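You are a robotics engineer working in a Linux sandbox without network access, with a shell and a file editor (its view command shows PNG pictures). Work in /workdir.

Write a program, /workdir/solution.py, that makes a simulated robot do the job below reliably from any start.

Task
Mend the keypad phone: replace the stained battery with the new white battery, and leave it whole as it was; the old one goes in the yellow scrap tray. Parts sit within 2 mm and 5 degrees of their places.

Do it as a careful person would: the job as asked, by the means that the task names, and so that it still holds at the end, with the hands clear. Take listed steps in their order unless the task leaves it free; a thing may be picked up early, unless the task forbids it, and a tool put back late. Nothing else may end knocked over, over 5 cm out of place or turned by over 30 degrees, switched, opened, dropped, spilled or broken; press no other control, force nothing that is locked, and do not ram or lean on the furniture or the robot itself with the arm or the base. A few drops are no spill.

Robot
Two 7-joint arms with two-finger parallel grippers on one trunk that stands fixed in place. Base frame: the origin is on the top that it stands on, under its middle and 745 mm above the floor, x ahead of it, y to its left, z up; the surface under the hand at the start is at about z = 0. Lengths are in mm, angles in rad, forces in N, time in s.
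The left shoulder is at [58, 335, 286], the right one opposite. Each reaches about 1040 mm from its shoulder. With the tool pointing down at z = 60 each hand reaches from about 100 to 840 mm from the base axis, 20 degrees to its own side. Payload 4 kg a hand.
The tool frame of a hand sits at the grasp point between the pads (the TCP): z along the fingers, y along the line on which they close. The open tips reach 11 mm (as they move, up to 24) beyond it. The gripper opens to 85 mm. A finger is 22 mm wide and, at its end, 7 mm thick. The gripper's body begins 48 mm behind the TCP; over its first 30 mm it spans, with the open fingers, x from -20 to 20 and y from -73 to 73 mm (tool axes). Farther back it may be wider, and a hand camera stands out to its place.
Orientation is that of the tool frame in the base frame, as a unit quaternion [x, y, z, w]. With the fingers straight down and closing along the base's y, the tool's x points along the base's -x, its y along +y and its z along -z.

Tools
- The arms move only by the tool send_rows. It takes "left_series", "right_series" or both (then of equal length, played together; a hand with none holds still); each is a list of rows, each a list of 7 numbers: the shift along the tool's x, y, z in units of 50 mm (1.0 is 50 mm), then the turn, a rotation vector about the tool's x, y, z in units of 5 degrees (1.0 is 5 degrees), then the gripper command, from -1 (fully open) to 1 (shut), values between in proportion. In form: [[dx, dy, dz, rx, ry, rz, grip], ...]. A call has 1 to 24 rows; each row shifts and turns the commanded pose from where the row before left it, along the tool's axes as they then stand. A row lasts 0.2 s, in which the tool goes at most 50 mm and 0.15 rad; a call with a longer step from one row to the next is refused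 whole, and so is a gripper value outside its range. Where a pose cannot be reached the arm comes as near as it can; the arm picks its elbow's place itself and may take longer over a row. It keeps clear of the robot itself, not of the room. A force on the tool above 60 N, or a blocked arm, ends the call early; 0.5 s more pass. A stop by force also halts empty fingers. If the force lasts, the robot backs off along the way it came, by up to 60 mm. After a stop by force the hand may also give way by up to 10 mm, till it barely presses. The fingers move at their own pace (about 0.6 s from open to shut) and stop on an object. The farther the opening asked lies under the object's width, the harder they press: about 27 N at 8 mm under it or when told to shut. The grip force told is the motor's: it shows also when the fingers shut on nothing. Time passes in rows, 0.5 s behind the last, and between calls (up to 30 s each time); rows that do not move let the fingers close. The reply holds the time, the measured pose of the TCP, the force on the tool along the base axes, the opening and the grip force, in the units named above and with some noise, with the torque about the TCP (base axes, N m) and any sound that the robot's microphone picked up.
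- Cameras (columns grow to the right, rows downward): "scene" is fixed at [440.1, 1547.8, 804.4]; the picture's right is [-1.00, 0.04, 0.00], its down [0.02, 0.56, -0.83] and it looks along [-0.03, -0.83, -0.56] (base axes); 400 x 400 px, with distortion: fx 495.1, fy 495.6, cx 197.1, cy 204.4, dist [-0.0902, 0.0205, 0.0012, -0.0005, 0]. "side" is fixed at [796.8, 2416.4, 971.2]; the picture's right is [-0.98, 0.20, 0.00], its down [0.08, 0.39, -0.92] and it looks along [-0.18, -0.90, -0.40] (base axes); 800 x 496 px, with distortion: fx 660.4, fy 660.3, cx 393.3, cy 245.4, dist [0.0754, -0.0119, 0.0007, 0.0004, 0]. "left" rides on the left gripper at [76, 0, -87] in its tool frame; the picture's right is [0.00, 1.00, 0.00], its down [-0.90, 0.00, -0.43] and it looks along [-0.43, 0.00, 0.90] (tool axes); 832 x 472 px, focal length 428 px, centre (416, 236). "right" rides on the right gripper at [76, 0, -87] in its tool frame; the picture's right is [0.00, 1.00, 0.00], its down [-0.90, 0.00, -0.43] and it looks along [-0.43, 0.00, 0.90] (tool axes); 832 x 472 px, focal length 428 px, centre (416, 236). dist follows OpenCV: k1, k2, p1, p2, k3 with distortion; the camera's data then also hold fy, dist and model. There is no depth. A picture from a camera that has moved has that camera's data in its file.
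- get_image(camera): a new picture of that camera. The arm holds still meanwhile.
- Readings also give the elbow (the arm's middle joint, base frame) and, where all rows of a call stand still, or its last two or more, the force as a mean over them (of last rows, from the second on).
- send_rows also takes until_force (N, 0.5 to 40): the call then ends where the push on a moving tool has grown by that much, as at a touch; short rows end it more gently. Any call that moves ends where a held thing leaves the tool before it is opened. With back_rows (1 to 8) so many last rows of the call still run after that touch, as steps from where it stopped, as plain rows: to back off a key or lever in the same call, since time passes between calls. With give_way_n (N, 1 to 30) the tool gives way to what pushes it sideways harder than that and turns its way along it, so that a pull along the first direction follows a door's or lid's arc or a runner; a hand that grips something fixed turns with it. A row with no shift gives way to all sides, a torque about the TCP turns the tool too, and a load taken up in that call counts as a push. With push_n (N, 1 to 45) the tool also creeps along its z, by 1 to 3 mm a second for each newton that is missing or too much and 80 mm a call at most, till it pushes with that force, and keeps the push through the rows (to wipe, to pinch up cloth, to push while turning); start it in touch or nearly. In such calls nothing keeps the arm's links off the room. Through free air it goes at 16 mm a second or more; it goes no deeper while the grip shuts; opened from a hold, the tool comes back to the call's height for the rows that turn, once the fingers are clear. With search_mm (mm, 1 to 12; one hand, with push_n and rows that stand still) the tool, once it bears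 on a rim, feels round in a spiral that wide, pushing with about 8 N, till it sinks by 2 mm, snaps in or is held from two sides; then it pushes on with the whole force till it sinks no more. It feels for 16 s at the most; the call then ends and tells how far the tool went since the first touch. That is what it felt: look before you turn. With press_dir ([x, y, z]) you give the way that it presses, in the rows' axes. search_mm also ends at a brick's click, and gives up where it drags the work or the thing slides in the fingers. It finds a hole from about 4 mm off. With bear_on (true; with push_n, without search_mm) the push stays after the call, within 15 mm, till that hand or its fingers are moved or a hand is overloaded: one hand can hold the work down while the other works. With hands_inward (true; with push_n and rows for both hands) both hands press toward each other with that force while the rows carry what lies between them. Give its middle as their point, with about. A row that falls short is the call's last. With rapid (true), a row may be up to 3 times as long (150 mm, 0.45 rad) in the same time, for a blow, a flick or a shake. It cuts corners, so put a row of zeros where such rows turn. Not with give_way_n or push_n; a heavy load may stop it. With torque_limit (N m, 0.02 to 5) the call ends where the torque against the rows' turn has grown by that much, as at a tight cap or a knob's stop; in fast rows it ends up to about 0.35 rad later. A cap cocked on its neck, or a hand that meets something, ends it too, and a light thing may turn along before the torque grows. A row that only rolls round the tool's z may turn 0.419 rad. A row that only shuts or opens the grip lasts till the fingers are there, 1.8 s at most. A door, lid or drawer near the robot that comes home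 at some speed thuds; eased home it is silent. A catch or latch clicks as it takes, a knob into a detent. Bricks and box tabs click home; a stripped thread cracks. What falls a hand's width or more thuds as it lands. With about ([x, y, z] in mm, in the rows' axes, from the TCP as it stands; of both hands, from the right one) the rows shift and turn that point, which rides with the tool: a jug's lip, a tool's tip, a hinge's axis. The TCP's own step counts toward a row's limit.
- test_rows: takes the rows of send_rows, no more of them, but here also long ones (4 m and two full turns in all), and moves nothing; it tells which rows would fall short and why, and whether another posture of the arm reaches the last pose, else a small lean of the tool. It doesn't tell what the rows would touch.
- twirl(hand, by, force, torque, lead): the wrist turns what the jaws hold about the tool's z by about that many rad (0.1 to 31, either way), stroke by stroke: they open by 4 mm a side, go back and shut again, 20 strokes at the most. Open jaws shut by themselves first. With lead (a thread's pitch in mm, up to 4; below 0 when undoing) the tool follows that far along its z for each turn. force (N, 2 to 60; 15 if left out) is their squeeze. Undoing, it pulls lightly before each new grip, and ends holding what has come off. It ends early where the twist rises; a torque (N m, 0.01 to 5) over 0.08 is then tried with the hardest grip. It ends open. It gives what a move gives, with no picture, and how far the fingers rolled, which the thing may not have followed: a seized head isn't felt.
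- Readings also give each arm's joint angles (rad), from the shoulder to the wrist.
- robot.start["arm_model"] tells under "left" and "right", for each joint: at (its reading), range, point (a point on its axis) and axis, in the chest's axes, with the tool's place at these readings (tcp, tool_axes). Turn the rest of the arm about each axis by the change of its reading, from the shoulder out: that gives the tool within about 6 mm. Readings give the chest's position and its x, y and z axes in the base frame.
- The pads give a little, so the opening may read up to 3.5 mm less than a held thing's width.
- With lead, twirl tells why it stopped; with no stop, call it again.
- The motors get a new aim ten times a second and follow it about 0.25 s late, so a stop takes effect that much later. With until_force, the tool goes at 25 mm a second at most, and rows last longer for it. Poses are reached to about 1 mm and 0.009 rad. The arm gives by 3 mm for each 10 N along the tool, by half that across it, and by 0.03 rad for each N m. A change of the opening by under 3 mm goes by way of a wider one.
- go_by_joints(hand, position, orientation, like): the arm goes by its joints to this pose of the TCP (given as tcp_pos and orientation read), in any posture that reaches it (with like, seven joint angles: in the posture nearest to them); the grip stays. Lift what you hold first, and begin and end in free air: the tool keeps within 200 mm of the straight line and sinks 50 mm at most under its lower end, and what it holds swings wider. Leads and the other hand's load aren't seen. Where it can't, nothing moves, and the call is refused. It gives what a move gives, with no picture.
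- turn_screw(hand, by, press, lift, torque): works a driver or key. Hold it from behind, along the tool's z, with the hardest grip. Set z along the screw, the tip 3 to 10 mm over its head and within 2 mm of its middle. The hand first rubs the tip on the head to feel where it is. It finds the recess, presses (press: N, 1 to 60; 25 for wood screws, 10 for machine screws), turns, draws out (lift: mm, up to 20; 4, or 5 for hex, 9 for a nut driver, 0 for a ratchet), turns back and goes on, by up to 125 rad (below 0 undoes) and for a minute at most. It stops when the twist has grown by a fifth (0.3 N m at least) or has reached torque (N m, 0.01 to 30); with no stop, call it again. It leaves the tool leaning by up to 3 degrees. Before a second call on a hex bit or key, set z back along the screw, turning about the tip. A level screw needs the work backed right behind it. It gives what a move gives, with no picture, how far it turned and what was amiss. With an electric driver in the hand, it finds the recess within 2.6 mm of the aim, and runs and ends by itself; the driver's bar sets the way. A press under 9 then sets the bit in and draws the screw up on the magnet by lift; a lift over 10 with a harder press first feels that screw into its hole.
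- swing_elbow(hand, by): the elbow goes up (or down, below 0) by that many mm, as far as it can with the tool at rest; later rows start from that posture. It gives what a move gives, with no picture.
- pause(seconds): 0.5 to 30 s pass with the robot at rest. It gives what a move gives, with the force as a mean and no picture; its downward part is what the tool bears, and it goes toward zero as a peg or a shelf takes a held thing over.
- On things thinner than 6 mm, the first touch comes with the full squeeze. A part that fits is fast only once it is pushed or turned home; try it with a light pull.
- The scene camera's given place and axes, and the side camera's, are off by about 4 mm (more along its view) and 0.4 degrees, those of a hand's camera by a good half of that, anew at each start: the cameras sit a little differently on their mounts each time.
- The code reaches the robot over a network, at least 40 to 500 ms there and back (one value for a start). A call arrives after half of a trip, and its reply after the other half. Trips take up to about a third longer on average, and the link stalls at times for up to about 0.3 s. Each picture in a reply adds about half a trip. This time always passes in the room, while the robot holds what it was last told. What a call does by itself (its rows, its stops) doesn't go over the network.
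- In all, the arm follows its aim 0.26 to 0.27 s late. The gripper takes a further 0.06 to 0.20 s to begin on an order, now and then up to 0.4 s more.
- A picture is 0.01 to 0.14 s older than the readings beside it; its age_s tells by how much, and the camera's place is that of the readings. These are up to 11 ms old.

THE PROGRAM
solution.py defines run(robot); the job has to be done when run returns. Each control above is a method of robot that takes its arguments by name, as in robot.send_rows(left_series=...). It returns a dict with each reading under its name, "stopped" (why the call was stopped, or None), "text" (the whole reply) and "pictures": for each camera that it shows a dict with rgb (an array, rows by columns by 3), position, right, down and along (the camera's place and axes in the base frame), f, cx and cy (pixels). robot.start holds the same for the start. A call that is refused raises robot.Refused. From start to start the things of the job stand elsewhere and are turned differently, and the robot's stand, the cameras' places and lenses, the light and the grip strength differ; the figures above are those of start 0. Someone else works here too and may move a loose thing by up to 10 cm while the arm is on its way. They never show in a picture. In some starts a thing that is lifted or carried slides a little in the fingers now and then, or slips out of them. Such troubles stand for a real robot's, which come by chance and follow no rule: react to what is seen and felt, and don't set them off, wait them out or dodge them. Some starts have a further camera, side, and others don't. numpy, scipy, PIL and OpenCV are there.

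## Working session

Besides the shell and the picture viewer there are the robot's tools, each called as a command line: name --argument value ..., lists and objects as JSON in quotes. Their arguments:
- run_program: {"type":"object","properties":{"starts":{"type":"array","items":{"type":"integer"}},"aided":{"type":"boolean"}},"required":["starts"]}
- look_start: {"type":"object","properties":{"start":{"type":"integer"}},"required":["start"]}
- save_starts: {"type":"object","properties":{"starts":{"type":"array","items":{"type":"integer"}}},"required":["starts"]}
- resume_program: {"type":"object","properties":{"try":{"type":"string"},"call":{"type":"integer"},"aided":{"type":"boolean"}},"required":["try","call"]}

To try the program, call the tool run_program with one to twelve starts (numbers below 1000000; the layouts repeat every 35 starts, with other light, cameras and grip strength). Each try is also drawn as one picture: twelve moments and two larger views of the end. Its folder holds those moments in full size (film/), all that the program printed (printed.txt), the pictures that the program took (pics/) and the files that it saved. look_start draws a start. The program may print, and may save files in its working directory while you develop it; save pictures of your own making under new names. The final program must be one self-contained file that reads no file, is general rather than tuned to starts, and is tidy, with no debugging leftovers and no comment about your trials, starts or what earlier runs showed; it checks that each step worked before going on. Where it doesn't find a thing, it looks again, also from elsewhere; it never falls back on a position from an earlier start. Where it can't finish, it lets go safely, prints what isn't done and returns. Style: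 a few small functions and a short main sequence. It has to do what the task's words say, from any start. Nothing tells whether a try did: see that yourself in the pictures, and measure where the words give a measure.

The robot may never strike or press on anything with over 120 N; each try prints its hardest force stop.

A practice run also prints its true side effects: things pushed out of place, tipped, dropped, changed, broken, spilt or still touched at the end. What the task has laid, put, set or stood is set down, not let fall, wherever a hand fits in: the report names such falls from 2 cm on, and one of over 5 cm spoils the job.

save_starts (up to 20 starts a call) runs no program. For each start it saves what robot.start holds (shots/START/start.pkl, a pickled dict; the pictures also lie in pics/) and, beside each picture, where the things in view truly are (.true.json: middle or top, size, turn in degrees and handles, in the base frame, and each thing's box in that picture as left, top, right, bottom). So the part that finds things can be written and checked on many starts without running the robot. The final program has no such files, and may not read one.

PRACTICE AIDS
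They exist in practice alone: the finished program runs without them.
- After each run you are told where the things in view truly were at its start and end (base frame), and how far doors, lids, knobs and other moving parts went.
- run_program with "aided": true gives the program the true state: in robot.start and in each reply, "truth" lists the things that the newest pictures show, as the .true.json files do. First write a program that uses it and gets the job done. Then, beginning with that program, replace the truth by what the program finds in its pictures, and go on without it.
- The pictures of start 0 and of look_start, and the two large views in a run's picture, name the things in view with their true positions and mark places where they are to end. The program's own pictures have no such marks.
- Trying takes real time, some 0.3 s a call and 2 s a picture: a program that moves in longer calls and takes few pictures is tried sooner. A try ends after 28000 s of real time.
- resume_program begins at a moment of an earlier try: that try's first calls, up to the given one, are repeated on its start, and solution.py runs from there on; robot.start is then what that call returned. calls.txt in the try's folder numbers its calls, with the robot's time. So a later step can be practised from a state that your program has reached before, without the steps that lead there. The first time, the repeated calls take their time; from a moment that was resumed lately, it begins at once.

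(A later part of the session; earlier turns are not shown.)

View /workdir/v1.png

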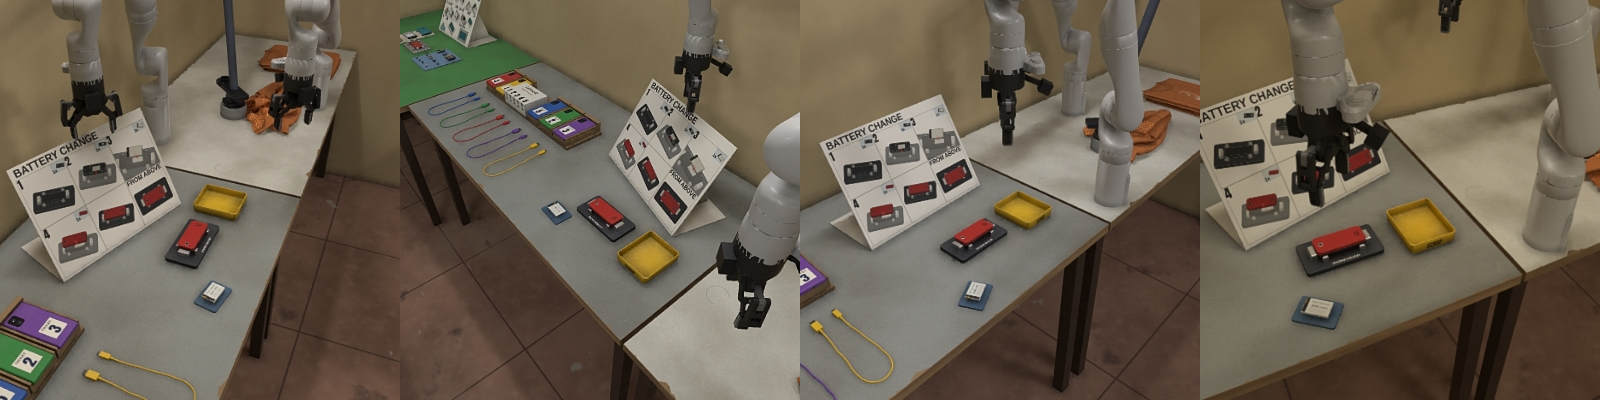

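```bash
cd /workdir && cat build.sh && wc -l src/*.py && cat src/a_vision.py
```

```text
#!/bin/bash
cd /workdir
if [ "$1" = final ]; then cat src/a_vision.py src/b_job.py > solution.py; else cat src/a_vision.py src/b_job.py src/z_dev.py > solution.py; fi
python3 -c "import ast;ast.parse(open('solution.py').read())" && wc -l solution.py
  267 src/a_vision.py
  541 src/b_job.py
   24 src/y_drop.py
   10 src/y_flip.py
   19 src/y_resume.py
   70 src/z_dev.py
  931 total
"""Change the keypad phone's battery: cover off, old battery into the tray, new battery in, cover on.

Lengths are in mm, angles in rad, poses are 4 x 4 matrices in the base frame. A thing's pose has its
origin in the middle of its top face, z up and x toward its marked end (the lens, the contacts).
"""
from collections import namedtuple

import cv2
import numpy as np
from scipy.optimize import least_squares
from scipy.spatial.transform import Rotation

BLACK, GREY, WHITE, GOLD, BROWN = (30, 30, 30), (110, 110, 110), (200, 200, 200), (180, 145, 60), (60, 42, 28)

# Marks on a thing's face: middle (x, y), half sizes, shape and colour.
OVAL, BOX = 2, 20
LENS = [(40, 0, 4.9, 4.9, OVAL, WHITE), (40, 0, 3.3, 3.3, OVAL, BLACK)]
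CONTACTS = [(22, 0, 4, 17, BOX, BLACK)] + [(24.5, y, 1.5, 1.3, BOX, GOLD) for y in (-13, -9, -5)]
STAINS = [(-12.8, 4.8, 10.5, 9.3, OVAL, BROWN), (-2.3, 8.3, 6, 5.3, OVAL, BROWN), (-12.7, 3, 3.7, 3, OVAL, (105, 135, 115))]

# tints: mixes of red, green and blue in which the thing is brighter than what it may lie on
# band: the length of the black band at a battery's contacts
Thing = namedtuple("Thing", "name length width height corner colour tints marks band", defaults=((), 0))
COVER = Thing("cover", 106, 46, 7, 8, (160, 45, 40), [(1, -1, 0)], LENS)
HOLDER = Thing("holder", 170, 90, 13, 8, BLACK, [(-.33, -.33, -.33)])
REST = Thing("battery rest", 84, 60, 13, 5, (55, 85, 115), [(-1, 0, 1)])
TRAY = Thing("tray", 110, 130, 28, 10, (170, 135, 25), [(0, 1, -1)])
NEW = Thing("white battery", 52, 34, 6, 1, WHITE, [(.4, .3, .3)], CONTACTS, 8)
OLD = Thing("stained battery", 52, 34, 6, 1, (115, 100, 68), [(0, 1, 0), (0, 1, -1), (0, -1, 1)], CONTACTS + STAINS, 8)

# Which of a pose's x, y, z, roll, pitch and yaw a fit may change.
FLAT, LEVEL, HELD, LOOSE = [0, 1, 5], [0, 1, 2, 5], [0, 1, 2, 4, 5], [0, 1, 2, 3, 4, 5]
# How far from the guess a fit looks for edges, round by round.
NEAR, FAR = (4, 2, 1), (8, 4, 2, 1)
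GRAIN = .4      # the size of a cell in a picture of a thing's print


def back_of(thing):
    """The plain face that shows when the thing lies upside down."""
    return thing._replace(marks=(), band=0)


# ---------------------------------------------------------------- geometry

def motion(x=0., y=0., z=0., roll=0., pitch=0., yaw=0.):
    pose = np.eye(4)
    pose[:3, :3] = Rotation.from_rotvec([roll, pitch, yaw]).as_matrix()
    pose[:3, 3] = x, y, z
    return pose


def between(a, b):
    """Shift and rotation vector that lead from pose a to pose b, in a's axes."""
    step = np.linalg.inv(a) @ b
    return np.r_[step[:3, 3], Rotation.from_matrix(step[:3, :3]).as_rotvec()]


def carry(pose, points):
    return points @ pose[:3, :3].T + pose[:3, 3]


def yaw_of(pose):
    return np.arctan2(pose[1, 0], pose[0, 0])


def tip_reach(gap):
    """How far the fingertips stand beyond the TCP; they swing outward as they shut."""
    return np.interp(gap, [0, 34, 46, 60, 85], [24.2, 23.1, 21.6, 19., 10.8])


def tool_pose(reply, hand):
    turn = Rotation.from_quat(reply[hand + "_orientation"]).as_rotvec()
    return motion(*reply[hand + "_tcp_pos"], *turn)


# ---------------------------------------------------------------- seeing

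class View:
    """One picture, white-balanced and free of distortion, with the place of its camera."""

    def __init__(self, reply, camera, mount=np.eye(4)):
        picture = reply["pictures"][camera]
        self.lens = np.array([[picture["f"], 0, picture["cx"]],
                              [0, picture.get("fy", picture["f"]), picture["cy"]], [0, 0, 1.]])
        rgb = np.array(picture["rgb"], np.float32)
        if "dist" in picture:
            rgb = cv2.undistort(rgb, self.lens, np.array(picture["dist"], float))
        some = rgb[::4, ::4].reshape(-1, 3) + 1
        grey = some[(some.min(1) > .55 * some.max(1)) & (some.mean(1) > np.median(some))]
        self.rgb = cv2.GaussianBlur(rgb, (0, 0), .7) * (128 / np.median(grey, 0))
        self.camera = np.eye(4)
        self.camera[:3] = np.transpose([picture[key] for key in ("right", "down", "along", "position")])
        self.camera = self.camera @ mount
        if camera in ("left", "right"):
            self.tool, self.gap = tool_pose(reply, camera), reply[camera + "_finger_gap"]

    def project(self, points, mount=np.eye(4)):
        rays = carry(np.linalg.inv(self.camera @ mount), points) @ self.lens.T
        return rays[:, :2] / rays[:, 2:]

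    def colours(self, pixels):
        return cv2.remap(self.rgb, np.float32(pixels), None, cv2.INTER_CUBIC, borderMode=cv2.BORDER_REPLICATE)

    def shows(self, points):
        """Which points lie in a hand camera's picture and not behind the fingers."""
        eye, ends = np.split(carry(np.linalg.inv(self.tool), np.vstack([self.camera[:3, 3], points])), [1])
        x, y, z = (eye + np.linspace(.1, 1, 60)[:, None, None] * (ends - eye)).T
        hidden = ((abs(x) < 13) & (abs(y) > self.gap / 2 - 2) & (z < tip_reach(self.gap) + 1)).any(1)
        pixels = self.project(points)
        return ~hidden & (pixels > 3).all(1) & (pixels < np.array(self.rgb.shape[1::-1]) - 4).all(1)

    def plan(self, image, frame, radius, step):
        """The image seen from above, as it falls on the frame's xy plane; columns are x, rows y."""
        grid = np.array([[step, 0, -radius], [0, step, -radius], [0, 0, 0], [0, 0, 1.]])
        warp = self.lens @ (np.linalg.inv(self.camera) @ frame @ grid)[:3]
        cells = np.arange(int(2 * radius / step) + 1)
        plan = cv2.warpPerspective(image, warp, (len(cells),) * 2, flags=cv2.WARP_INVERSE_MAP | cv2.INTER_LINEAR)
        plan[np.add.outer(warp[2, 1] * cells, warp[2, 0] * cells) + warp[2, 2] < 1] = 0
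        return plan


def outline(thing):
    """Points round the thing's tinted face, their outward normals and the depth of the wall below each."""
    back, front = -thing.length / 2, thing.length / 2 - thing.band
    radius, side = thing.corner, thing.width / 2 - thing.corner
    centres = np.array([[front - radius, side], [back + radius, side], [back + radius, -side], [front - radius, -side]])
    marks = []
    for i in range(4):
        marks += [(*centres[i], (i + t) * np.pi / 2) for t in np.linspace(0, 1, radius // 2 + 2)[1:-1]]
        count = int(np.linalg.norm(centres[i] - centres[(i + 1) % 4]) * 10 / thing.width ** .8)
        marks += [(*p, (i + 1) * np.pi / 2) for p in np.linspace(centres[i], centres[(i + 1) % 4], count // 2 + 2)[1:-1]]
    x, y, angle = np.transpose(marks)
    normals = np.c_[np.cos(angle), np.sin(angle), 0 * angle]
    points = np.c_[x, y, 0 * x] + radius * normals
    walls = np.where((normals[:, 0] > .9) & (thing.band > 0), 0., thing.height)
    if thing.marks is LENS:
        x, y, radius = LENS[0][:3]
        angle = np.linspace(0, 2 * np.pi, 20, endpoint=False)
        ring = np.c_[np.cos(angle), np.sin(angle), 0 * angle]
        points = np.vstack([points, ring * radius + [x, y, 0]])
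        normals, walls = np.vstack([normals, -ring]), np.r_[walls, 0 * angle]
    return points, normals, walls


def edges(view, thing, pose, reach):
    """Find the tint's steepest fall within reach (mm) of each visible outline point.

    Returns the points, the pixels found for them, the directions searched and each find's
    tolerance in pixels, which is wide where a wall shows and infinite where there is no edge.
    """
    points, normals, walls = outline(thing)
    eye = carry(np.linalg.inv(pose), view.camera[None, :3, 3])
    tops = view.project(carry(pose, points))
    points[:, 2] -= walls * (((eye - points) * normals).sum(1) > 0)
    pixels = view.project(carry(pose, points))
    along = view.project(carry(pose, points + np.cross([0, 0, 1], normals))) - pixels
    scale = np.linalg.norm(along, axis=1, keepdims=True)
    across = along[:, ::-1] * [-1, 1] / scale
    span = max(3, reach * np.median(scale))
    offsets = np.arange(-span, span + .1, .25)
    samples = pixels[:, None] + offsets[:, None] * across[:, None]
    slope = cv2.GaussianBlur(4 * np.gradient(view.colours(samples), axis=1), (9, 1), 2)
    fall = (-slope @ np.transpose(thing.tints)).max(2)
    peak = np.argmax(fall * (1 - .5 * (offsets / span) ** 2), 1)
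    crest = np.clip(fall - .6 * fall[np.arange(len(peak)), peak, None], 1e-9, None) * (abs(offsets - offsets[peak, None]) < 2)
    found = pixels + (crest @ offsets / crest.sum(1))[:, None] * across
    tolerance = np.where(fall.max(1) > 2.5, 1 + abs(((tops - pixels) * across).sum(1)), np.inf)
    seen = view.shows(carry(pose, points))
    return points[seen], found[seen], across[seen], tolerance[seen]


def misses(view, pose, marks, mount=np.eye(4)):
    points, found, across, tolerance = marks
    return ((view.project(carry(pose, points), mount) - found) * across).sum(1) / tolerance


def fit(views, thing, pose, free, reaches=FAR):
    """Lay the thing's outline on its edges; returns the pose and the share of the outline that matches."""
    for reach in reaches:
        marks = [edges(view, thing, pose, reach) for view in views]
        if min(len(mark[0]) for mark in marks) < 20:
            return pose, 0.

        def moved(change):
            return pose @ motion(*(change @ np.eye(6)[free] * [1, 1, 1, .02, .02, .02]))

        def residuals(change):
            return np.concatenate([misses(v, moved(change), m) for v, m in zip(views, marks)] + [.1 * change])

        pose = moved(least_squares(residuals, np.zeros(len(free)), loss="cauchy", f_scale=reach / 2, ftol=1e-4).x)
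    return pose, min(np.mean((abs(misses(v, pose, m)) < 1) & np.isfinite(m[3])) for v, m in zip(views, marks))


def painted(thing, step, margin):
    """A grid (x, y) over the thing's face and a margin round it, and the colours that belong there."""
    counts = (round((size / 2 + margin) / step) for size in (thing.length, thing.width))
    x, y = np.meshgrid(*(step * np.arange(-count, count + 1) for count in counts))
    face = np.where(((abs(x) < thing.length / 2) & (abs(y) < thing.width / 2))[..., None], thing.colour, GREY)
    for mark_x, mark_y, half_x, half_y, shape, colour in thing.marks:
        face[((x - mark_x) / half_x) ** shape + ((y - mark_y) / half_y) ** shape < 1] = colour
    return x, y, np.float32(face)


def likeness(views, thing, pose, marks_only=False):
    """How well what the views show at this pose correlates with the thing's face."""
    x, y, face = painted(thing, 1, -1)
    used = (face != thing.colour).any(2) | (not marks_only)
    points = carry(pose, np.dstack([x, y, 0 * x])[used])
    seen = np.mean([view.colours(view.project(points)[None]) for view in views], 0)
    return np.corrcoef(face[used].ravel(), seen.ravel())[0, 1]


def right_way_round(views, thing, pose):
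    """The pose, or the one turned half round on the same face, whichever has the marks where they show."""
    ways = [pose, pose @ motion(-thing.band, yaw=np.pi)]
    return max(ways, key=lambda way: likeness(views, thing, way, True)) if thing.marks else pose


def fine_print(view, thing, pose, margin=0):
    """The fine detail that the view shows on the thing's face and a margin round it, free of shadows."""
    x, y, _ = painted(thing, GRAIN, margin - 1)
    pixels = view.project(carry(pose, np.dstack([x, y, 0 * x]).reshape(-1, 3))).reshape(*x.shape, 2)
    shade = np.log(view.colours(pixels).clip(0).mean(2) + 20)
    return shade - cv2.GaussianBlur(shade, (0, 0), 3)


def follow(view, thing, guess, known):
    """The pose near the guess at which the view shows the held thing's known print, or None."""
    def peak(pose, margin):
        scores = cv2.matchTemplate(fine_print(view, thing, pose, margin), known, cv2.TM_CCOEFF_NORMED)
        _, score, _, cell = cv2.minMaxLoc(scores)
        return score, pose @ motion(*np.multiply(cell, GRAIN) - margin)

    starts = [guess @ motion(z=z, pitch=pitch) for z in (-3, 0) for pitch in np.linspace(-.4, .4, 9)]
    _, pose = max((peak(start, 12) for start in starts), key=lambda find: find[0])
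    probes = np.eye(6)[HELD] * [.2, .2, .2, .005, .005, .005]
    for _ in range(12):
        slopes = [fine_print(view, thing, pose @ motion(*probe)) - fine_print(view, thing, pose @ motion(*-probe))
                  for probe in probes]
        parts = np.reshape(slopes + [fine_print(view, thing, pose)], (len(probes) + 1, -1))
        *step, gain = np.linalg.lstsq(parts.T, known.ravel(), rcond=None)[0]
        pose = pose @ motion(*2 * np.array(step) @ probes / max(gain, .3))
    return pose if peak(pose, 0)[0] > .75 else None


def search(views, thing, middle, radius, slack):
    """Level poses within radius of middle where two of the views look like the thing: the best, and the best elsewhere."""
    step, tint = max(thing.width / 20, radius / 250), np.float32(thing.tints[0 if thing.marks else -1])
    # The stained battery may be lighter or darker than its ground: only its print counts, or its back's outline either way.
    template = painted(thing, step, -1 if thing is OLD else 3 * step)[2] @ tint
    template = (template - template.mean()) / template.std() / template.size
    images, finds = [view.rgb @ tint for view in views], []
    for yaw in np.radians(np.arange(0, 360 if thing.band else 180, 6)):
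        frame, scores = motion(*middle, yaw=yaw), []
        for view, image in zip(views, images):
            plan = view.plan(image, frame, radius, step)
            variance = cv2.blur(plan ** 2, template.shape[::-1]) - cv2.blur(plan, template.shape[::-1]) ** 2
            score = cv2.filter2D(plan, -1, template) / np.sqrt(np.maximum(variance, 0) + 100)
            score = abs(score) if thing == back_of(OLD) else score
            scores.append(.2 * score + .8 * cv2.dilate(score, np.ones((2 * round(slack / step) + 1,) * 2)))
        score = np.sort(scores, 0)[-2:].sum(0)
        for _ in range(2):
            _, peak, _, cell = cv2.minMaxLoc(score)
            finds.append((peak, frame @ motion(*np.multiply(cell, step) - radius)))
            cv2.circle(score, cell, round(thing.width / step), -2, cv2.FILLED)
    poses = [pose for _, pose in sorted(finds, key=lambda find: -find[0])]
    return poses[0], next(pose for pose in poses if np.linalg.norm((pose - poses[0])[:2, 3]) > .9 * thing.width)
```

```bash
cd /workdir && cat src/b_job.py && cat src/z_dev.py src/y_flip.py src/y_drop.py
```

```text
def tilt_of(pose):
    return np.arccos(np.clip(pose[2, 2], -1, 1))


def levelled(pose):
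    return motion(*pose[:3, 3], yaw=yaw_of(pose))


def raised(pose, by):
    return motion(z=by) @ pose


def upturned(thing, pose):
    """The pose of the thing's other face."""
    return pose @ motion(z=-thing.height, roll=np.pi)


def measure(views, thing, guess):
    """The thing's pose near the guess, or None where the views don't show it there; a level one is preferred."""
    best, least = None, .65
    for start, free in ((levelled(guess), LEVEL), (guess, LOOSE)):
        for reaches in (NEAR, FAR):
            pose, match = fit(views, thing, start, free, reaches) if least < 1 else (None, 0)
            if match > least and tilt_of(pose) < .8 and right_way_round(views, thing, pose) is pose:
                best, least = pose, match + .04
    return best if best is not None and np.linalg.norm(between(guess, best)[:2]) < 25 else None


def showing(views, thing, pose):
    return [view for view in views if view.shows(carry(pose, outline(thing)[0])).mean() > .7]


def confirm(views, thing, guess):
    """The thing's pose near a rough guess if two views show its outline and its marks there, else None."""
    views = showing(views, thing, guess)
    for start in (fit(views, thing, guess, LEVEL)[0], guess) if len(views) > 1 else ():
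        pose = measure(views, thing, right_way_round(views, thing, start))
        if pose is None:
            continue
        if not thing.marks or likeness(views, thing, pose) > .7 and likeness(views, thing, pose, True) > .35:
            return pose
    return None


def recognise(views, thing, middle, radius):
    """The thing's pose within radius of middle and at about its height, or None."""
    for rise in (0, 18, -14):
        for guess in search(views, thing, middle + [0, 0, rise], radius, 4):
            pose = confirm(views, thing, guess)
            if pose is not None and -22 < pose[2, 3] - middle[2] < 35:
                return pose
    return None


def recognise_either_face(views, thing, middle, radius):
    """As recognise, for a thing that may also lie upside down."""
    back = back_of(thing)
    pose = recognise(views, back, middle, radius) if thing.marks else None
    if pose is not None:
        plain = [view for view in showing(views, back, pose) if np.percentile(abs(fine_print(view, back, pose, -4)), 99.5) < .1]
        if len(plain) > 1 and fit(plain, back, pose, FLAT, (1,))[1] > .85:
            return upturned(thing, pose)
    return recognise(views, thing, middle, radius)


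def calibrate(views, things, poses):
    """The hand camera's offset from its given place, and the things' poses, from views taken all round."""
    mount = np.eye(4)
    for reach in (8, 4, 2, 1, 1):
        marks = [[edges(view, thing, pose, reach) for view in views] for thing, pose in zip(things, poses)]

        def moved(change):
            return (motion(*change[:3], *change[3:6] * .01),
                    [pose @ motion(*c[:3], yaw=c[3] * .02) for pose, c in zip(poses, change[6:].reshape(-1, 4))])

        def residuals(change):
            offset, tried = moved(change)
            return np.concatenate([misses(view, pose, mark, offset) for pose, seen in zip(tried, marks)
                                   for view, mark in zip(views, seen)] + [.1 * change])

        change = least_squares(residuals, np.zeros(6 + 4 * len(things)), loss="cauchy", f_scale=reach / 2, ftol=1e-4).x
        offset, poses = moved(change)
        mount = mount @ offset
        for view in views:
            view.camera = view.camera @ offset
    return mount, poses


def free_spot(views, holder, shoulder):
    """A pose on the bare table, beside the holder, with room for the cover and the fingers."""
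    step, radius = 2, 300
    frame = raised(holder, -HOLDER.height)
    x, y = np.meshgrid(*[np.arange(-radius, radius + 1, step)] * 2)
    beside = (np.maximum(abs(x) - HOLDER.length / 2, abs(y) - HOLDER.width / 2) // 15 == 1)
    bare = np.zeros(x.shape, bool)
    for view in views:
        plan = np.log(view.plan(view.rgb, frame, radius, step) + 5)
        off = plan - np.median(plan[beside], 0)
        relief = cv2.morphologyEx(plan.mean(2), cv2.MORPH_GRADIENT, np.ones((3, 3)))
        plain = (np.ptp(off, axis=2) < .22) & (abs(off.mean(2)) < .5) & (relief < .12)
        _, patches = cv2.connectedComponents(plain.astype(np.uint8), connectivity=4)
        bare |= plain & (patches == np.bincount(patches[beside & plain], minlength=1).argmax())
    room = step * cv2.distanceTransform(np.pad(bare, 1).astype(np.uint8), cv2.DIST_L2, 5)[1:-1, 1:-1]
    room = cv2.erode(room, np.ones((1, 31)))
    inward = carry(np.linalg.inv(frame), shoulder[None])[0]
    worth = np.minimum(room, 70) - .05 * np.hypot(x, y) - .03 * np.hypot(x - inward[0], y - inward[1])
    best = worth.argmax()
    if room.flat[best] < 38:
        raise Unfinished("found no free place on the table for the cover")
    return frame @ motion(x.flat[best], y.flat[best], COVER.height)


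# ---------------------------------------------------------------- moving

BAY = motion(-9, 0, -1.5)       # the battery's top in the frame of the closed cover
OVERVIEW = 320                  # TCP height at which the hand clears everything on the bench
WRIST = 310                     # from the TCP to the wrist
FOLDED, STRETCHED = 255, 715    # the least and the most from shoulder to wrist
GRIP_DEPTH = 5                  # fingertips under a gripped thing's top
SQUEEZE = 12                    # opening asked under a thing's width, for the full grip
NUDGES = [(0, 0)] * 3 + [(.8, 0), (-.8, 0), (0, .8), (0, -.8), (1.5, 0), (-1.5, 0), (0, 0)]


class Unfinished(Exception):
    """A step that could not be done."""


class Arm:
    """One arm with its gripper and camera."""

    def __init__(self, robot, hand):
        self.robot, self.hand = robot, hand
        self.shoulder = np.add(robot.start["chest position"], robot.start["arm_model"][hand]["point"][1])
        self.mount, self.opening, self.heard, self.readings = np.eye(4), 85, [], {}
        self.read(robot.start)
        self.aim = self.pose

    def read(self, reply):
        self.readings.update(reply)
        self.pose, self.gap = tool_pose(self.readings, self.hand), self.readings[self.hand + "_finger_gap"]
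        if self.pose[2, 3] < 130:
            self.worksite = self.pose
        self.heard += [line for line in reply["text"].splitlines() if line.startswith("heard")]
        return self.readings

    def look(self):
        return View(self.read(self.robot.get_image(camera=self.hand)), self.hand, self.mount)

    def send(self, steps, **options):
        rows = [[*map(float, step / ([50] * 3 + [np.radians(5)] * 3)), 1 - 2 * self.opening / 85] for step in steps]
        return self.read(self.robot.send_rows(**{self.hand + "_series": rows}, **options))["stopped"]

    def open_to(self, opening):
        self.opening = opening
        if self.send([np.zeros(6)]):
            self.aim = self.pose

    def holds(self, thing):
        return self.opening == thing.width - SQUEEZE and abs(self.gap - thing.width) < 4

    def outward(self, place):
        return np.arctan2(*(place - self.shoulder)[1::-1])

    def stretch(self, pose):
        return np.linalg.norm(pose[:3, 3] - WRIST * pose[:3, 2] - self.shoulder)

    def attitude(self, pose):
        """Place, swing away from pointing down, and heading, which the wrist keeps within half a turn of outward."""
        swing = np.cross([0, 0, -1], pose[:3, 2]) / np.sinc(1 - tilt_of(pose) / np.pi)
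        outward = self.outward(pose[:3, 3])
        heading = yaw_of(motion(0, 0, 0, *-swing) @ pose) - outward
        return np.r_[pose[:3, 3], swing[:2], outward + (heading + np.pi) % (2 * np.pi) - np.pi]

    def path(self, goal, pace):
        start, end = self.attitude(self.aim), self.attitude(goal)
        shift, swing, turn = map(np.linalg.norm, np.split(end - start, [3, 5]))
        count = int(max(shift / pace, (swing + turn) / .14)) + 1
        return [pointing_down(motion(*stage[:5]) @ motion(yaw=stage[5])) for stage in np.linspace(start, end, count + 1)]

    def move(self, goal, pace=35, **options):
        """Go straight to the goal at pace mm a row, or as near as the arm can; False if it was stopped on the way."""
        path = self.path(goal, pace)
        for first in range(0, len(path) - 1, 24):
            part = path[first:first + 25]
            stopped = self.send([between(a, b) for a, b in zip(part, part[1:])], **options)
            if stopped or np.linalg.norm(between(part[-1], self.pose) * [1, 1, 1, 150, 150, 150]) > 8:
                self.aim = self.pose
                return not stopped
        # The joints stick a little; after a slow move, the next one makes up half of what is left.
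        self.aim = goal @ motion(*between(goal, self.pose) / 2) if pace < 5 else goal
        return True

    def travel(self, goal, pace=35):
        """Go to the goal with the level part of the way at the greater of the two heights."""
        rise = goal[2, 3] - self.aim[2, 3]
        corner = raised(self.aim, rise) if rise > 0 else raised(goal, -rise)
        return (abs(rise) < 3 or self.move(corner, pace)) and self.move(goal, pace)

    def feel(self, goal, force=3, pace=1.5):
        """Creep to the goal; False if something was touched first."""
        return self.move(goal, pace, until_force=force)

    def settle(self, goal):
        for _ in range(5):
            if np.abs(between(goal, self.pose)[:3]).max() < .7 or not self.feel(goal, 5):
                break


def pointing_down(pose, pitch=0.):
    """The tool pose at this place with its camera toward the pose's x; pitch leans the wrist away from it."""
    return pose @ motion(pitch=-pitch) @ motion(roll=np.pi)


def grip_pose(arm, thing, pose, lean=None):
    """Where the tool grips the thing's long sides; if no lean is given, it leans as far as it must to reach."""
    if lean is not None:
        tips = motion(-np.clip(20 * lean, -8, 8), 0, 11 * np.sin(abs(lean)) - GRIP_DEPTH)
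        return pointing_down(pose @ tips, lean) @ motion(z=-tip_reach(thing.width))
    grips = [grip_pose(arm, thing, pose, np.radians(lean)) for lean in sorted(range(-40, 41, 2), key=abs)]
    return min(grips, key=lambda grip: max(0, FOLDED - arm.stretch(grip), arm.stretch(raised(grip, 50)) - STRETCHED))


# ---------------------------------------------------------------- the job

class Job:
    """The repair, with what is known of the bench so far."""

    def __init__(self, robot):
        views = [View(robot.start, camera) for camera in robot.start["pictures"]]
        self.guess = search(views, COVER, (450, 0, 38), 900, 12)[0]
        self.arm = Arm(robot, "left" if self.guess[1, 3] > 0 else "right")

    def viewpoints(self, middle, close):
        """Tool poses to look from: close over the middle if asked, then high and round about it."""
        arm = self.arm
        frame = motion(*middle[:2], yaw=arm.outward(middle))
        poses = [pointing_down(frame @ motion(z=170, yaw=turn), .05) for turn in (-.8, .8, 0) if close]
        for ahead, aside in ((-60, 0), (40, 0), (-10, 90), (-10, -90), (-160, 90), (-160, -90), (130, 90), (130, -90)):
            poses.append(pointing_down(frame @ motion(ahead, aside, OVERVIEW), .35))
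        for pose in poses:
            while arm.stretch(pose) > STRETCHED:
                pose = motion(*.05 * (arm.shoulder - pose[:3, 3])[:2]) @ pose
            yield pose

    def find(self, thing, middle, radius, close=False):
        views = []
        for viewpoint in self.viewpoints(middle, close):
            self.arm.travel(viewpoint)
            views = views[-2:] + [self.arm.look()]
            pose = (recognise_either_face if close else recognise)(views, thing, middle, radius) if len(views) > 1 else None
            if pose is not None:
                return pose
        raise Unfinished(f"could not find the {thing.name}")

    def find_again(self, thing, last_place):
        return self.find(thing, np.r_[last_place[:2, 3], self.table + max(thing.height, 20)], 180, True)

    def overview(self):
        views = []
        for ahead in (100, 40, -30, -100):
            self.arm.travel(pointing_down(self.holder @ motion(ahead, 0, OVERVIEW - self.holder[2, 3]), .35))
            views.append(self.arm.look())
        return views

    def survey(self):
        """Find the phone, the tray and the new battery, and true up the hand camera on the phone."""
        arm, middle = self.arm, self.guess[:3, 3]
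        arm.move(raised(arm.aim, max(0, OVERVIEW - arm.aim[2, 3])))
        for _ in range(3):
            cover = levelled(self.find(COVER, middle, 350))
            views = []
            for height, turn, pitch in ((120, 0, .4), (85, .9, 0), (85, -.9, 0), (70, 0, -.25), (60, 0, .1)):
                arm.travel(pointing_down(cover @ motion(z=height, yaw=turn), pitch))
                views.append(arm.look())
            mount, poses = calibrate(views, (COVER, HOLDER), (cover, raised(cover, -25)))
            if fit(views, COVER, poses[0], FLAT, (1,))[1] > .7 and np.abs(mount[:3, 3]).max() < 12:
                break
        else:
            raise Unfinished("could not measure the phone")
        arm.mount = arm.mount @ mount
        self.cover, self.holder = poses
        self.cover_seat = np.linalg.inv(self.holder) @ self.cover
        self.table = self.holder[2, 3] - HOLDER.height
        views = self.overview()
        self.spot = free_spot(views, self.holder, arm.shoulder)
        self.tray, self.new = (self.sight(views, thing, height) for thing, height in ((TRAY, 28), (NEW, 19)))
        self.rest = self.new

    def sight(self, views, thing, height):
        middle = np.r_[self.holder[:2, 3], self.table + height]
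        pose = recognise(views, thing, middle, 400)
        return self.find(thing, middle, 450) if pose is None else pose

    def locate(self, thing, guess):
        pose = measure([self.arm.look()], thing, guess)
        return self.find_again(thing, guess) if pose is None else pose

    def close_in(self, thing, pose, lean):
        """Bring the open fingers round the thing, looking on the way; its pose, or None if it isn't there."""
        arm, views = self.arm, []
        arm.travel(grip_pose(arm, thing, pose @ motion(z=50), lean))
        for height, pace, leeway in ((14, 4.5, 25), (0, 2.5, 3)):
            views.append(arm.look())
            seen = measure(views, thing, pose)
            if seen is None or np.linalg.norm(between(pose, seen)[:2]) > leeway:
                return None
            pose = seen
            if not arm.feel(grip_pose(arm, thing, pose @ motion(z=height), lean), 4, pace):
                break
        arm.settle(grip_pose(arm, thing, pose, lean))
        view = arm.look()
        seen, self.print = measure([view], thing, pose), fine_print(view, thing, pose)
        return pose if seen is not None and np.linalg.norm(between(pose, seen)[:2]) < 3 else None
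< truncated lines 316-331 >
...ng))[0])
        fingers = carry(pose, np.array([[x, side * (thing.width / 2 + 14), 0] for x in (-12, 12) for side in (-1, 1)]))

        def room(points):
            return min((abs(carry(np.linalg.inv(place), points)[:, :2]) - [other.length / 2, other.width / 2]).max(1).min()
                       for other, place in others if other.name != thing.name)

        def worth(shift):
            on_the_way = min(room(body + share * shift) for share in (.25, .5, .75, 1))
            return min(room(fingers + shift), 6) + 2 * min(on_the_way - min(room(body), 0), 0) - .03 * np.linalg.norm(shift)

        ways = np.radians(np.arange(0, 360, 15)) + yaw_of(pose)
        shift = max((far * np.array([np.cos(way), np.sin(way), 0]) for way in ways for far in (15, 30, 45, 60)), key=worth)
        tips = grip_pose(arm, thing, pose) @ motion(z=tip_reach(thing.width) - tip_reach(0) - GRIP_DEPTH)
        arm.travel(raised(tips, 20))
        arm.open_to(0)
        if not arm.feel(raised(tips, -10), 3, 2.5):
            arm.move(motion(*shift) @ arm.aim, 2.5, push_n=4)
            arm.aim = arm.pose
        arm.move(raised(arm.aim, 30), 10)

    def pick(self, thing, pose, lean=None):
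        """Take the thing; its pose in the tool's frame, or None.

        Where the fingers meet something beside it they try closer to it, and then drag it clear for the next try.
        """
        arm = self.arm
        for play in (14, 7):
            arm.open_to(thing.width + play)
            pose = self.close_in(thing, pose, lean)
            if pose is None:
                return None
            blocked = np.abs(between(grip_pose(arm, thing, pose, lean), arm.pose)[:3]).max() > 2
            held = None if blocked else self.lift(thing, pose)
            if held is not None:
                return held
        self.drag_clear(thing, pose)
        return None

    def carry_height(self, thing):
        return (self.holder @ self.cover_seat)[2, 3] + 9 + thing.height

    def bring(self, thing, held, place):
        """Carry the held thing to over the place; False if it was lost on the way."""
        goal = raised(place, self.carry_height(thing) - place[2, 3]) @ np.linalg.inv(held)
        for _ in range(2):
            if self.arm.holds(thing) and self.arm.travel(goal, 20):
                break
        return self.arm.holds(thing)

    def set_down(self, thing, goal):
        """Lower the tool toward the goal till the thing bears on something, and let go."""
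        arm = self.arm
        if arm.aim[2, 3] < goal[2, 3] + 10 or arm.feel(raised(goal, 7), 3, 4.5):
            arm.feel(raised(goal, -8))
        self.let_go(thing)

    def let_go(self, thing):
        self.arm.open_to(thing.width + 12)
        self.arm.move(raised(self.arm.aim, 40), 15)

    def find_holder(self):
        """Look for the holder anew, and take over its place if it has been moved."""
        pose = levelled(self.find(HOLDER, self.holder[:3, 3], 180))
        pose = min(pose, pose @ motion(yaw=np.pi), key=lambda way: abs(between(self.holder, way)[5]))
        if np.linalg.norm(between(self.holder, pose)[[0, 1, 5]] * [1, 1, 50]) > 1.5:
            self.holder = raised(pose, self.holder[2, 3] - pose[2, 3])

    def holder_stands(self, view):
        pose, match = fit([view], HOLDER, self.holder, FLAT, NEAR)
        return match > .45 and np.linalg.norm(between(self.holder, pose)[:2]) < 5

    def in_hand(self, view, thing, held):
        """The held thing's pose in the tool's frame as the view shows it, since it may have slid."""
        guess = view.tool @ held
        pose = measure([view], thing, guess) if thing is COVER else follow(view, thing, guess, self.print)
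        return held if pose is None else np.linalg.inv(view.tool) @ pose

    def insert(self, thing, held, seat):
        """Lower the held thing into its seat (a pose in the holder's frame), press it home and let go; True if it sits."""
        arm, sunk = self.arm, False
        if not self.bring(thing, held, self.holder @ seat):
            return False
        if not self.holder_stands(arm.look()):
            self.find_holder()
            self.bring(thing, held, self.holder @ seat)
        for nudge in NUDGES:
            view = arm.look()
            if not arm.holds(thing):
                return False
            held = self.in_hand(view, thing, held)
            goal = self.holder @ seat @ motion(*nudge) @ np.linalg.inv(held)
            arm.feel(raised(goal, 10), 3, 2.5) and arm.feel(raised(goal, 7.5)) and arm.feel(raised(goal, -2), 3, 1)
            sunk = arm.pose[2, 3] - goal[2, 3] < 3.4
            if sunk:
                arm.feel(raised(goal, -7), 12, 1)
                break
            arm.move(raised(arm.aim, 6), 2)
        if arm.holds(thing):
            self.set_down(thing, arm.aim)
        if not sunk:
            self.find_holder()
            return False
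        return self.is_seated(thing, self.holder @ seat)

    def is_seated(self, thing, seat):
        pose = measure([self.arm.look()], thing, seat)
        if pose is None:
            return False
        off = between(seat, pose)
        return np.linalg.norm(off[:2]) < 1.8 and off[2] < 1.8 and np.linalg.norm(off[3:]) < .04

    def lay(self, thing, held, place):
        if self.bring(thing, held, place):
            self.set_down(thing, place @ np.linalg.inv(held))
            return True
        return False

    def turn_over(self, thing, pose):
        """Right a part that lies upside down: stand it on end in the cover's place, past upright, and let it tip over."""
        arm, back = self.arm, back_of(thing)
        spot = self.spot if thing is COVER else raised(self.cover, thing.height)
        # The wrist leans across the arm's reach, on the side away from the phone.
        outward = arm.outward(self.spot[:3, 3])
        side = np.sign(np.sin(outward - arm.outward(self.holder[:3, 3])))
        spot = motion(*spot[:3, 3], yaw=outward - side * np.pi / 2)
        held = self.pick(back, upturned(thing, pose))
        if held is not None and self.lay(back, held, spot):
            held = self.pick(back, spot, np.radians(60))
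            if held is not None:
                foot = spot @ motion(thing.length / 2 - 9, 0, -thing.height, yaw=np.pi)
                goal = foot @ motion(pitch=np.radians(110)) @ motion(-thing.length / 2) @ np.linalg.inv(held)
                arm.travel(raised(goal, 25), 20)
                self.set_down(back, goal)

    def transfer(self, thing, pose, put):
        """Pick the thing and put it, anew from wherever it ends up, till put says that it is in place."""
        for _ in range(12):
            upside_down = pose[2, 2] < 0
            if upside_down and thing is not OLD:
                self.turn_over(thing, pose)
            else:
                held = self.pick(back_of(thing), upturned(thing, pose)) if upside_down else self.pick(thing, pose)
                if held is not None and put(held):
                    return
            pose = self.find_again(thing, self.arm.worksite)
        raise Unfinished(f"could not put the {thing.name} in its place")

    def lay_cover_aside(self, held):
        if not self.lay(COVER, held, self.spot):
            return False
        self.cover = self.locate(COVER, self.spot)
        return self.cover[2, 3] < self.table + COVER.height + 4

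    def over_tray(self, held):
        """The old battery's pose on the tray's floor, once the hand has carried it there and seen the tray."""
        for _ in range(4):
            place = motion(*self.tray[:2, 3], self.table + 4 + OLD.height, yaw=yaw_of(self.arm.aim @ held))
            if not self.bring(OLD, held, place):
                return None
            seen, match = fit([self.arm.look()], TRAY, self.tray, FLAT)
            if match > .5 and np.linalg.norm(between(self.tray, seen)[:2]) < 8:
                return place
            self.tray = levelled(self.find_again(TRAY, self.tray))
        raise Unfinished("could not bring the stained battery over the tray")

    def scrap_old(self, held):
        place = self.over_tray(held)
        if place is None:
            battery = self.find_again(OLD, self.arm.worksite)
        else:
            self.set_down(OLD, place @ np.linalg.inv(held))
            battery = self.locate(OLD, place)
        self.tray = levelled(self.locate(TRAY, self.tray))
        x, y, z = between(self.tray, battery)[:3]
        return abs(x) < TRAY.length / 2 and abs(y) < TRAY.width / 2 and z < -10

    def fit_new(self, held):
        return self.insert(NEW, held, self.cover_seat @ BAY)

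    def fit_cover(self, held):
        self.arm.heard.clear()
        seated = self.insert(COVER, held, self.cover_seat)
        latch = [sound for sound in self.arm.heard if "snap" in sound or "pop" in sound]
        return seated and bool(latch) and latch[-1].rfind("snap") > latch[-1].rfind("pop")

    def withdraw(self):
        """Set down whatever is still held and take the hand clear."""
        arm = self.arm
        for thing in (COVER, NEW):
            if arm.holds(thing):
                self.set_down(thing, raised(arm.aim, 25 - arm.aim[2, 3]))
        arm.move(raised(arm.aim, max(0, 180 - arm.aim[2, 3])))
        arm.open_to(85)


def run(robot):
    job = Job(robot)
    steps = [("find the phone and the parts", job.survey),
             ("take the cover off", lambda: job.transfer(COVER, job.cover, job.lay_cover_aside)),
             ("put the stained battery in the tray",
              lambda: job.transfer(OLD, job.holder @ job.cover_seat @ BAY, job.scrap_old)),
             ("fit the white battery", lambda: job.transfer(NEW, job.new, job.fit_new)),
             ("snap the cover on", lambda: job.transfer(COVER, job.cover, job.fit_cover))]
    try:
        while steps:
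            steps[0][1]()
            print("done:", steps.pop(0)[0])
    except (Unfinished, robot.Refused) as reason:
        print(f"stopped: {reason}; not done: " + ", ".join(name for name, _ in steps))
    job.withdraw()


# ================= development logging (not part of the final program)
import pickle as _pk, time as _tm, traceback as _tb, sys as _sys, re as _re
np.set_printoptions(precision=2, suppress=True, linewidth=220)
_LOG = open('log.txt', 'w', buffering=1)
_print = print
def _log(*a):
    _print(*a, file=_LOG)
def print(*a):
    _log(*a)
    if not str(a[0]).startswith('done'): _print(*a)
def _show(p):
    return None if p is None else np.r_[p[:3,3], np.degrees(Rotation.from_matrix(p[:3,:3]).as_euler('xyz'))]
def _s(p):
    return '[' + ' '.join(f'{x:.2f}' for x in _show(p)) + ']'
_N = {'call': 0, 'truth': {}}
_NAMES = {'cover':'red battery cover','holder':'iron phone holder','tray':'scrap tray','white battery':'white battery','stained battery':'stained battery','battery in the tray':'stained battery'}
def _tr(thing):
    t = _N['truth'].get(_NAMES[thing.name])
    return '' if t is None else f"TRUE {t['centre']} {t.get('yaw')} {t.get('tilt')}"
_read = Arm.read
def _read2(self, reply):
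    r = _read(self, reply)
    self.last = dict(r)
    for t in reply.get('truth') or []:
        if 'centre' in t: _N['truth'][t['name']] = t
    return r
Arm.read = _read2
def _who():
    return '<'.join(f.name for f in _tb.extract_stack()[::-1] if not f.name.startswith('_') and f.name not in ('<lambda>','run','transfer','<genexpr>','<module>','main','move'))[:48]
_send = Arm.send
def _send2(self, steps, **o):
    r = _send(self, steps, **o); _N['call'] += 1
    ex = [_re.sub(r'\(\w+ hand\): the force on the tool changed.*', 'TOUCH', l)[:130] for l in self.last['text'].split('\n') if not l.startswith(('left','right','chest','time','stops so far'))]
    p = _show(self.pose); p[3] = (p[3] + 360) % 360 - 180
    _log(f"  {_N['call']} t{self.last['time']} {_who()} n{len(steps)}", ' '.join(f'{x:.1f}' for x in p), 'f', round(float(np.linalg.norm(self.last[self.hand+'_contact_force']))), 'gap', self.gap, ex or '')
    return r
Arm.send = _send2
_look = Arm.look
def _look2(self):
    v = _look(self); _N['call'] += 1; v.n = _N['call']
    r = self.last
    _pk.dump({'reply': {k: r[k] for k in r if k != 'pictures'}, 'pic': {k: x for k, x in r['pictures'][self.hand].items() if k != 'rgb'}, 'mount': self.mount, 'hand': self.hand, 'who': _who()}, open(f"v{_N['call']:03d}.pkl", 'wb'))
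    _log(f"  {_N['call']} LOOK {_who()}", r['text'] if r['text'] != 'taken' else '')
    return v
Arm.look = _look2
_fit = fit
def fit(views, thing, pose, free, *a):
    p, m = _fit(views, thing, pose, free, *a)
    _log(f"     FIT {thing.name} {[getattr(v,'n',0) for v in views]} free{len(free)} match {m:.2f}", _s(p), _tr(thing))
    return p, m
_cal = calibrate
def calibrate(*a):
    m, ps = _cal(*a); _log('     CAL', _s(m), [_s(p) for p in ps]); return m, ps
_spot = free_spot
def free_spot(v, h, s):
    p = _spot(v, h, s); _log('     SPOT', _s(p), between(h, p)[:2]); return p
_inh = Job.in_hand
def _inh2(self, view, thing, held):
    h = _inh(self, view, thing, held); _log('     INHAND', thing.name, _s(h @ motion(roll=np.pi)), 'was', _s(held @ motion(roll=np.pi))); return h
Job.in_hand = _inh2
_seat = Job.is_seated
def _seat2(self, thing, seat):
    r = _seat(self, thing, seat); _log('     SEATED', thing.name, r, _s(seat)); return r
Job.is_seated = _seat2
_again = Job.find_again
def _again2(self, thing, w):
    p = _again(self, thing, w); _log('     FOUND', thing.name, _s(p), _tr(thing)); return p
Job.find_again = _again2


# ---- practice harness: turns the white battery and the cover upside down before they are fitted
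_transfer = Job.transfer
def _transfer2(self, thing, pose, put):
    if put in (self.fit_new, self.fit_cover):
        self.turn_over(thing, upturned(thing, pose))
        pose = self.find_again(thing, self.arm.worksite)
    return _transfer(self, thing, pose, put)
Job.transfer = _transfer2


# ---- practice harness: lets go of each part once, somewhere on its carry
_rng = np.random.default_rng(int(_tm.time() * 1000) % 2**31)
_bring, _transfer = Job.bring, Job.transfer
def _transfer2(self, thing, pose, put):
    self.drop_next = True
    return _transfer(self, thing, pose, put)
def _bring2(self, thing, held, place):
    if self.drop_next:
        self.drop_next = False
        arm = self.arm
        goal = raised(place, self.carry_height(thing) - place[2, 3]) @ np.linalg.inv(held)
        path = arm.path(goal, 20)
        steps = [between(a, b) for a, b in zip(path, path[1:])][:24]
        k = int(_rng.integers(0, max(1, len(steps) - 1)))
        steps = steps[:k + 3]
        rows = [[*map(float, s / ([50] * 3 + [np.radians(5)] * 3)), 1 - 2 * (arm.opening if i < k else thing.width + 8) / 85] for i, s in enumerate(steps)]
        r = arm.read(arm.robot.send_rows(**{arm.hand + "_series": rows})); _N['call'] += 1
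        arm.aim = arm.pose
        arm.open_to(arm.opening)
        _log('     DROPPED', thing.name, k, len(path) - 1)
    return _bring(self, thing, held, place)
Job.bring, Job.transfer = _bring2, _transfer2
```

```bash
cd /workdir && sed -n 305,340p src/b_job.py && cat scan.py lg.sh && ls runs | tail -30
```

```text
            views.append(arm.look())
            seen = measure(views, thing, pose)
            if seen is None or np.linalg.norm(between(pose, seen)[:2]) > leeway:
                return None
            pose = seen
            if not arm.feel(grip_pose(arm, thing, pose @ motion(z=height), lean), 4, pace):
                break
        arm.settle(grip_pose(arm, thing, pose, lean))
        view = arm.look()
        seen, self.print = measure([view], thing, pose), fine_print(view, thing, pose)
        return pose if seen is not None and np.linalg.norm(between(pose, seen)[:2]) < 3 else None

    def lift(self, thing, pose):
        """Grip the thing and lift it just over the phone's height; its pose in the tool's frame, or None."""
        arm = self.arm
        arm.open_to(thing.width - SQUEEZE)
        held = np.linalg.inv(arm.pose) @ pose
        if arm.holds(thing):
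            arm.feel(raised(arm.aim, 7), 20, 2)
            arm.move(raised(arm.aim, max(3, self.carry_height(thing) - (arm.aim @ held)[2, 3])), 12)
        return held if arm.holds(thing) else None

    def drag_clear(self, thing, pose):
        """Slide a hemmed-in thing to where the fingers fit beside it, with the shut fingertips on its top."""
        arm = self.arm
        others = [(HOLDER, self.holder), (TRAY, self.tray), (REST, self.rest), (COVER, self.cover)]
        body = carry(pose, outline(back_of(thing))[0])
        fingers = carry(pose, np.array([[x, side * (thing.width / 2 + 14), 0] for x in (-12, 12) for side in (-1, 1)]))

        def room(points):
            return min((abs(carry(np.linalg.inv(place), points)[:, :2]) - [other.length / 2, other.width / 2]).max(1).min()
                       for other, place in others if other.name != thing.name)

        def worth(shift):
            on_the_way = min(room(body + share * shift) for share in (.25, .5, .75, 1))
            return min(room(fingers + shift), 6) + 2 * min(on_the_way - min(room(body), 0), 0) - .03 * np.linalg.norm(shift)
import sys, glob, re
for d in sorted(glob.glob(f'runs/{sys.argv[1]}_start*'), key=lambda d: int(d.split('start')[1])):
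    L = open(d+'/log.txt').read().split('\n'); out = []; last = ''; fa = False; n = 0
    for l in L:
        m = re.match(r'\s+(\d+) ', l)
        if m: n = m[1]
        if 'find_again' in l and not fa: out.append(f'{n}:AGAIN')
        if m: fa = 'find_again' in l
        if 'left the tool' in l: out.append(f'{n}:LOST')
        if 'stopped' in l and 'TOUCH' not in l and 'left the tool' not in l: out.append(f'{n}:' + l[l.find('stopped'):][:90])
        if 'TOUCH' in l and ('close_in' in l or 'feel<pick' in l): out.append(f'{n}:TOUCH-pick')
        if 'heard' in l:
            h = re.findall(r"heard: ([^']*)", l)
            if h not in (['pop'], ['snap']): out.append(f'{n}:{h}')
        if 'short' in l: out.append(f'{n}:short')
        if 'INHAND' in l:
            a, b = [[float(x) for x in g.split()] for g in re.findall(r'\[(.*?)\]', l)]
            big = max(abs(x-y) for x, y in zip(a, b)) > 1.6
            out.append(f"{n}:in-{l.split()[1][0]}" + (f"(slid {[round(x-y,1) for x,y in zip(a,b)]})" if big else ''))
        if 'DROPPED' in l: out.append(f'{n}:DROP-' + l.split()[1][0])
        if 'open_to<drag_clear' in l and 'gap 0' in l: out.append(f'{n}:DRAG')
        if 'FOUND' in l and abs(float(l.split('[')[1].split()[3])) > 90: out.append(f'{n}:UPSIDEDOWN-' + l.split()[1][0])
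        if 'let_go<set_down<turn_over' in l and 'open_to' in l: out.append(f'{n}:TIPPED')
        if 'SEATED' in l and 'False' in l: out.append(f'{n}:NOTSEATED')
        if l.startswith('done'): out.append('|')
    print(d.split('start')[1], ' '.join(out), f'[{n}]')
#!/bin/bash
# lg.sh RUN FROM TO
awk '/FIT/{last=$0; next} {if(last!=""){print last; last=""}; print}' runs/$1/log.txt | awk -v a=$2 -v b=$3 '/^  [0-9]/{n=$1} n>=a&&n<=b' | cut -c1-${4:-175}
016_start22
016_start23
016_start24
016_start26
016_start27
016_start28
016_start29
016_start30
016_start31
016_start32
016_start33
017_start34
017_start35
017_start36
017_start37
017_start38
017_start39
017_start40
017_start41
017_start42
017_start43
017_start44
017_start45
018_start1
018_start21
018_start4
019_start1
019_start21
019_start4
019_start6
```

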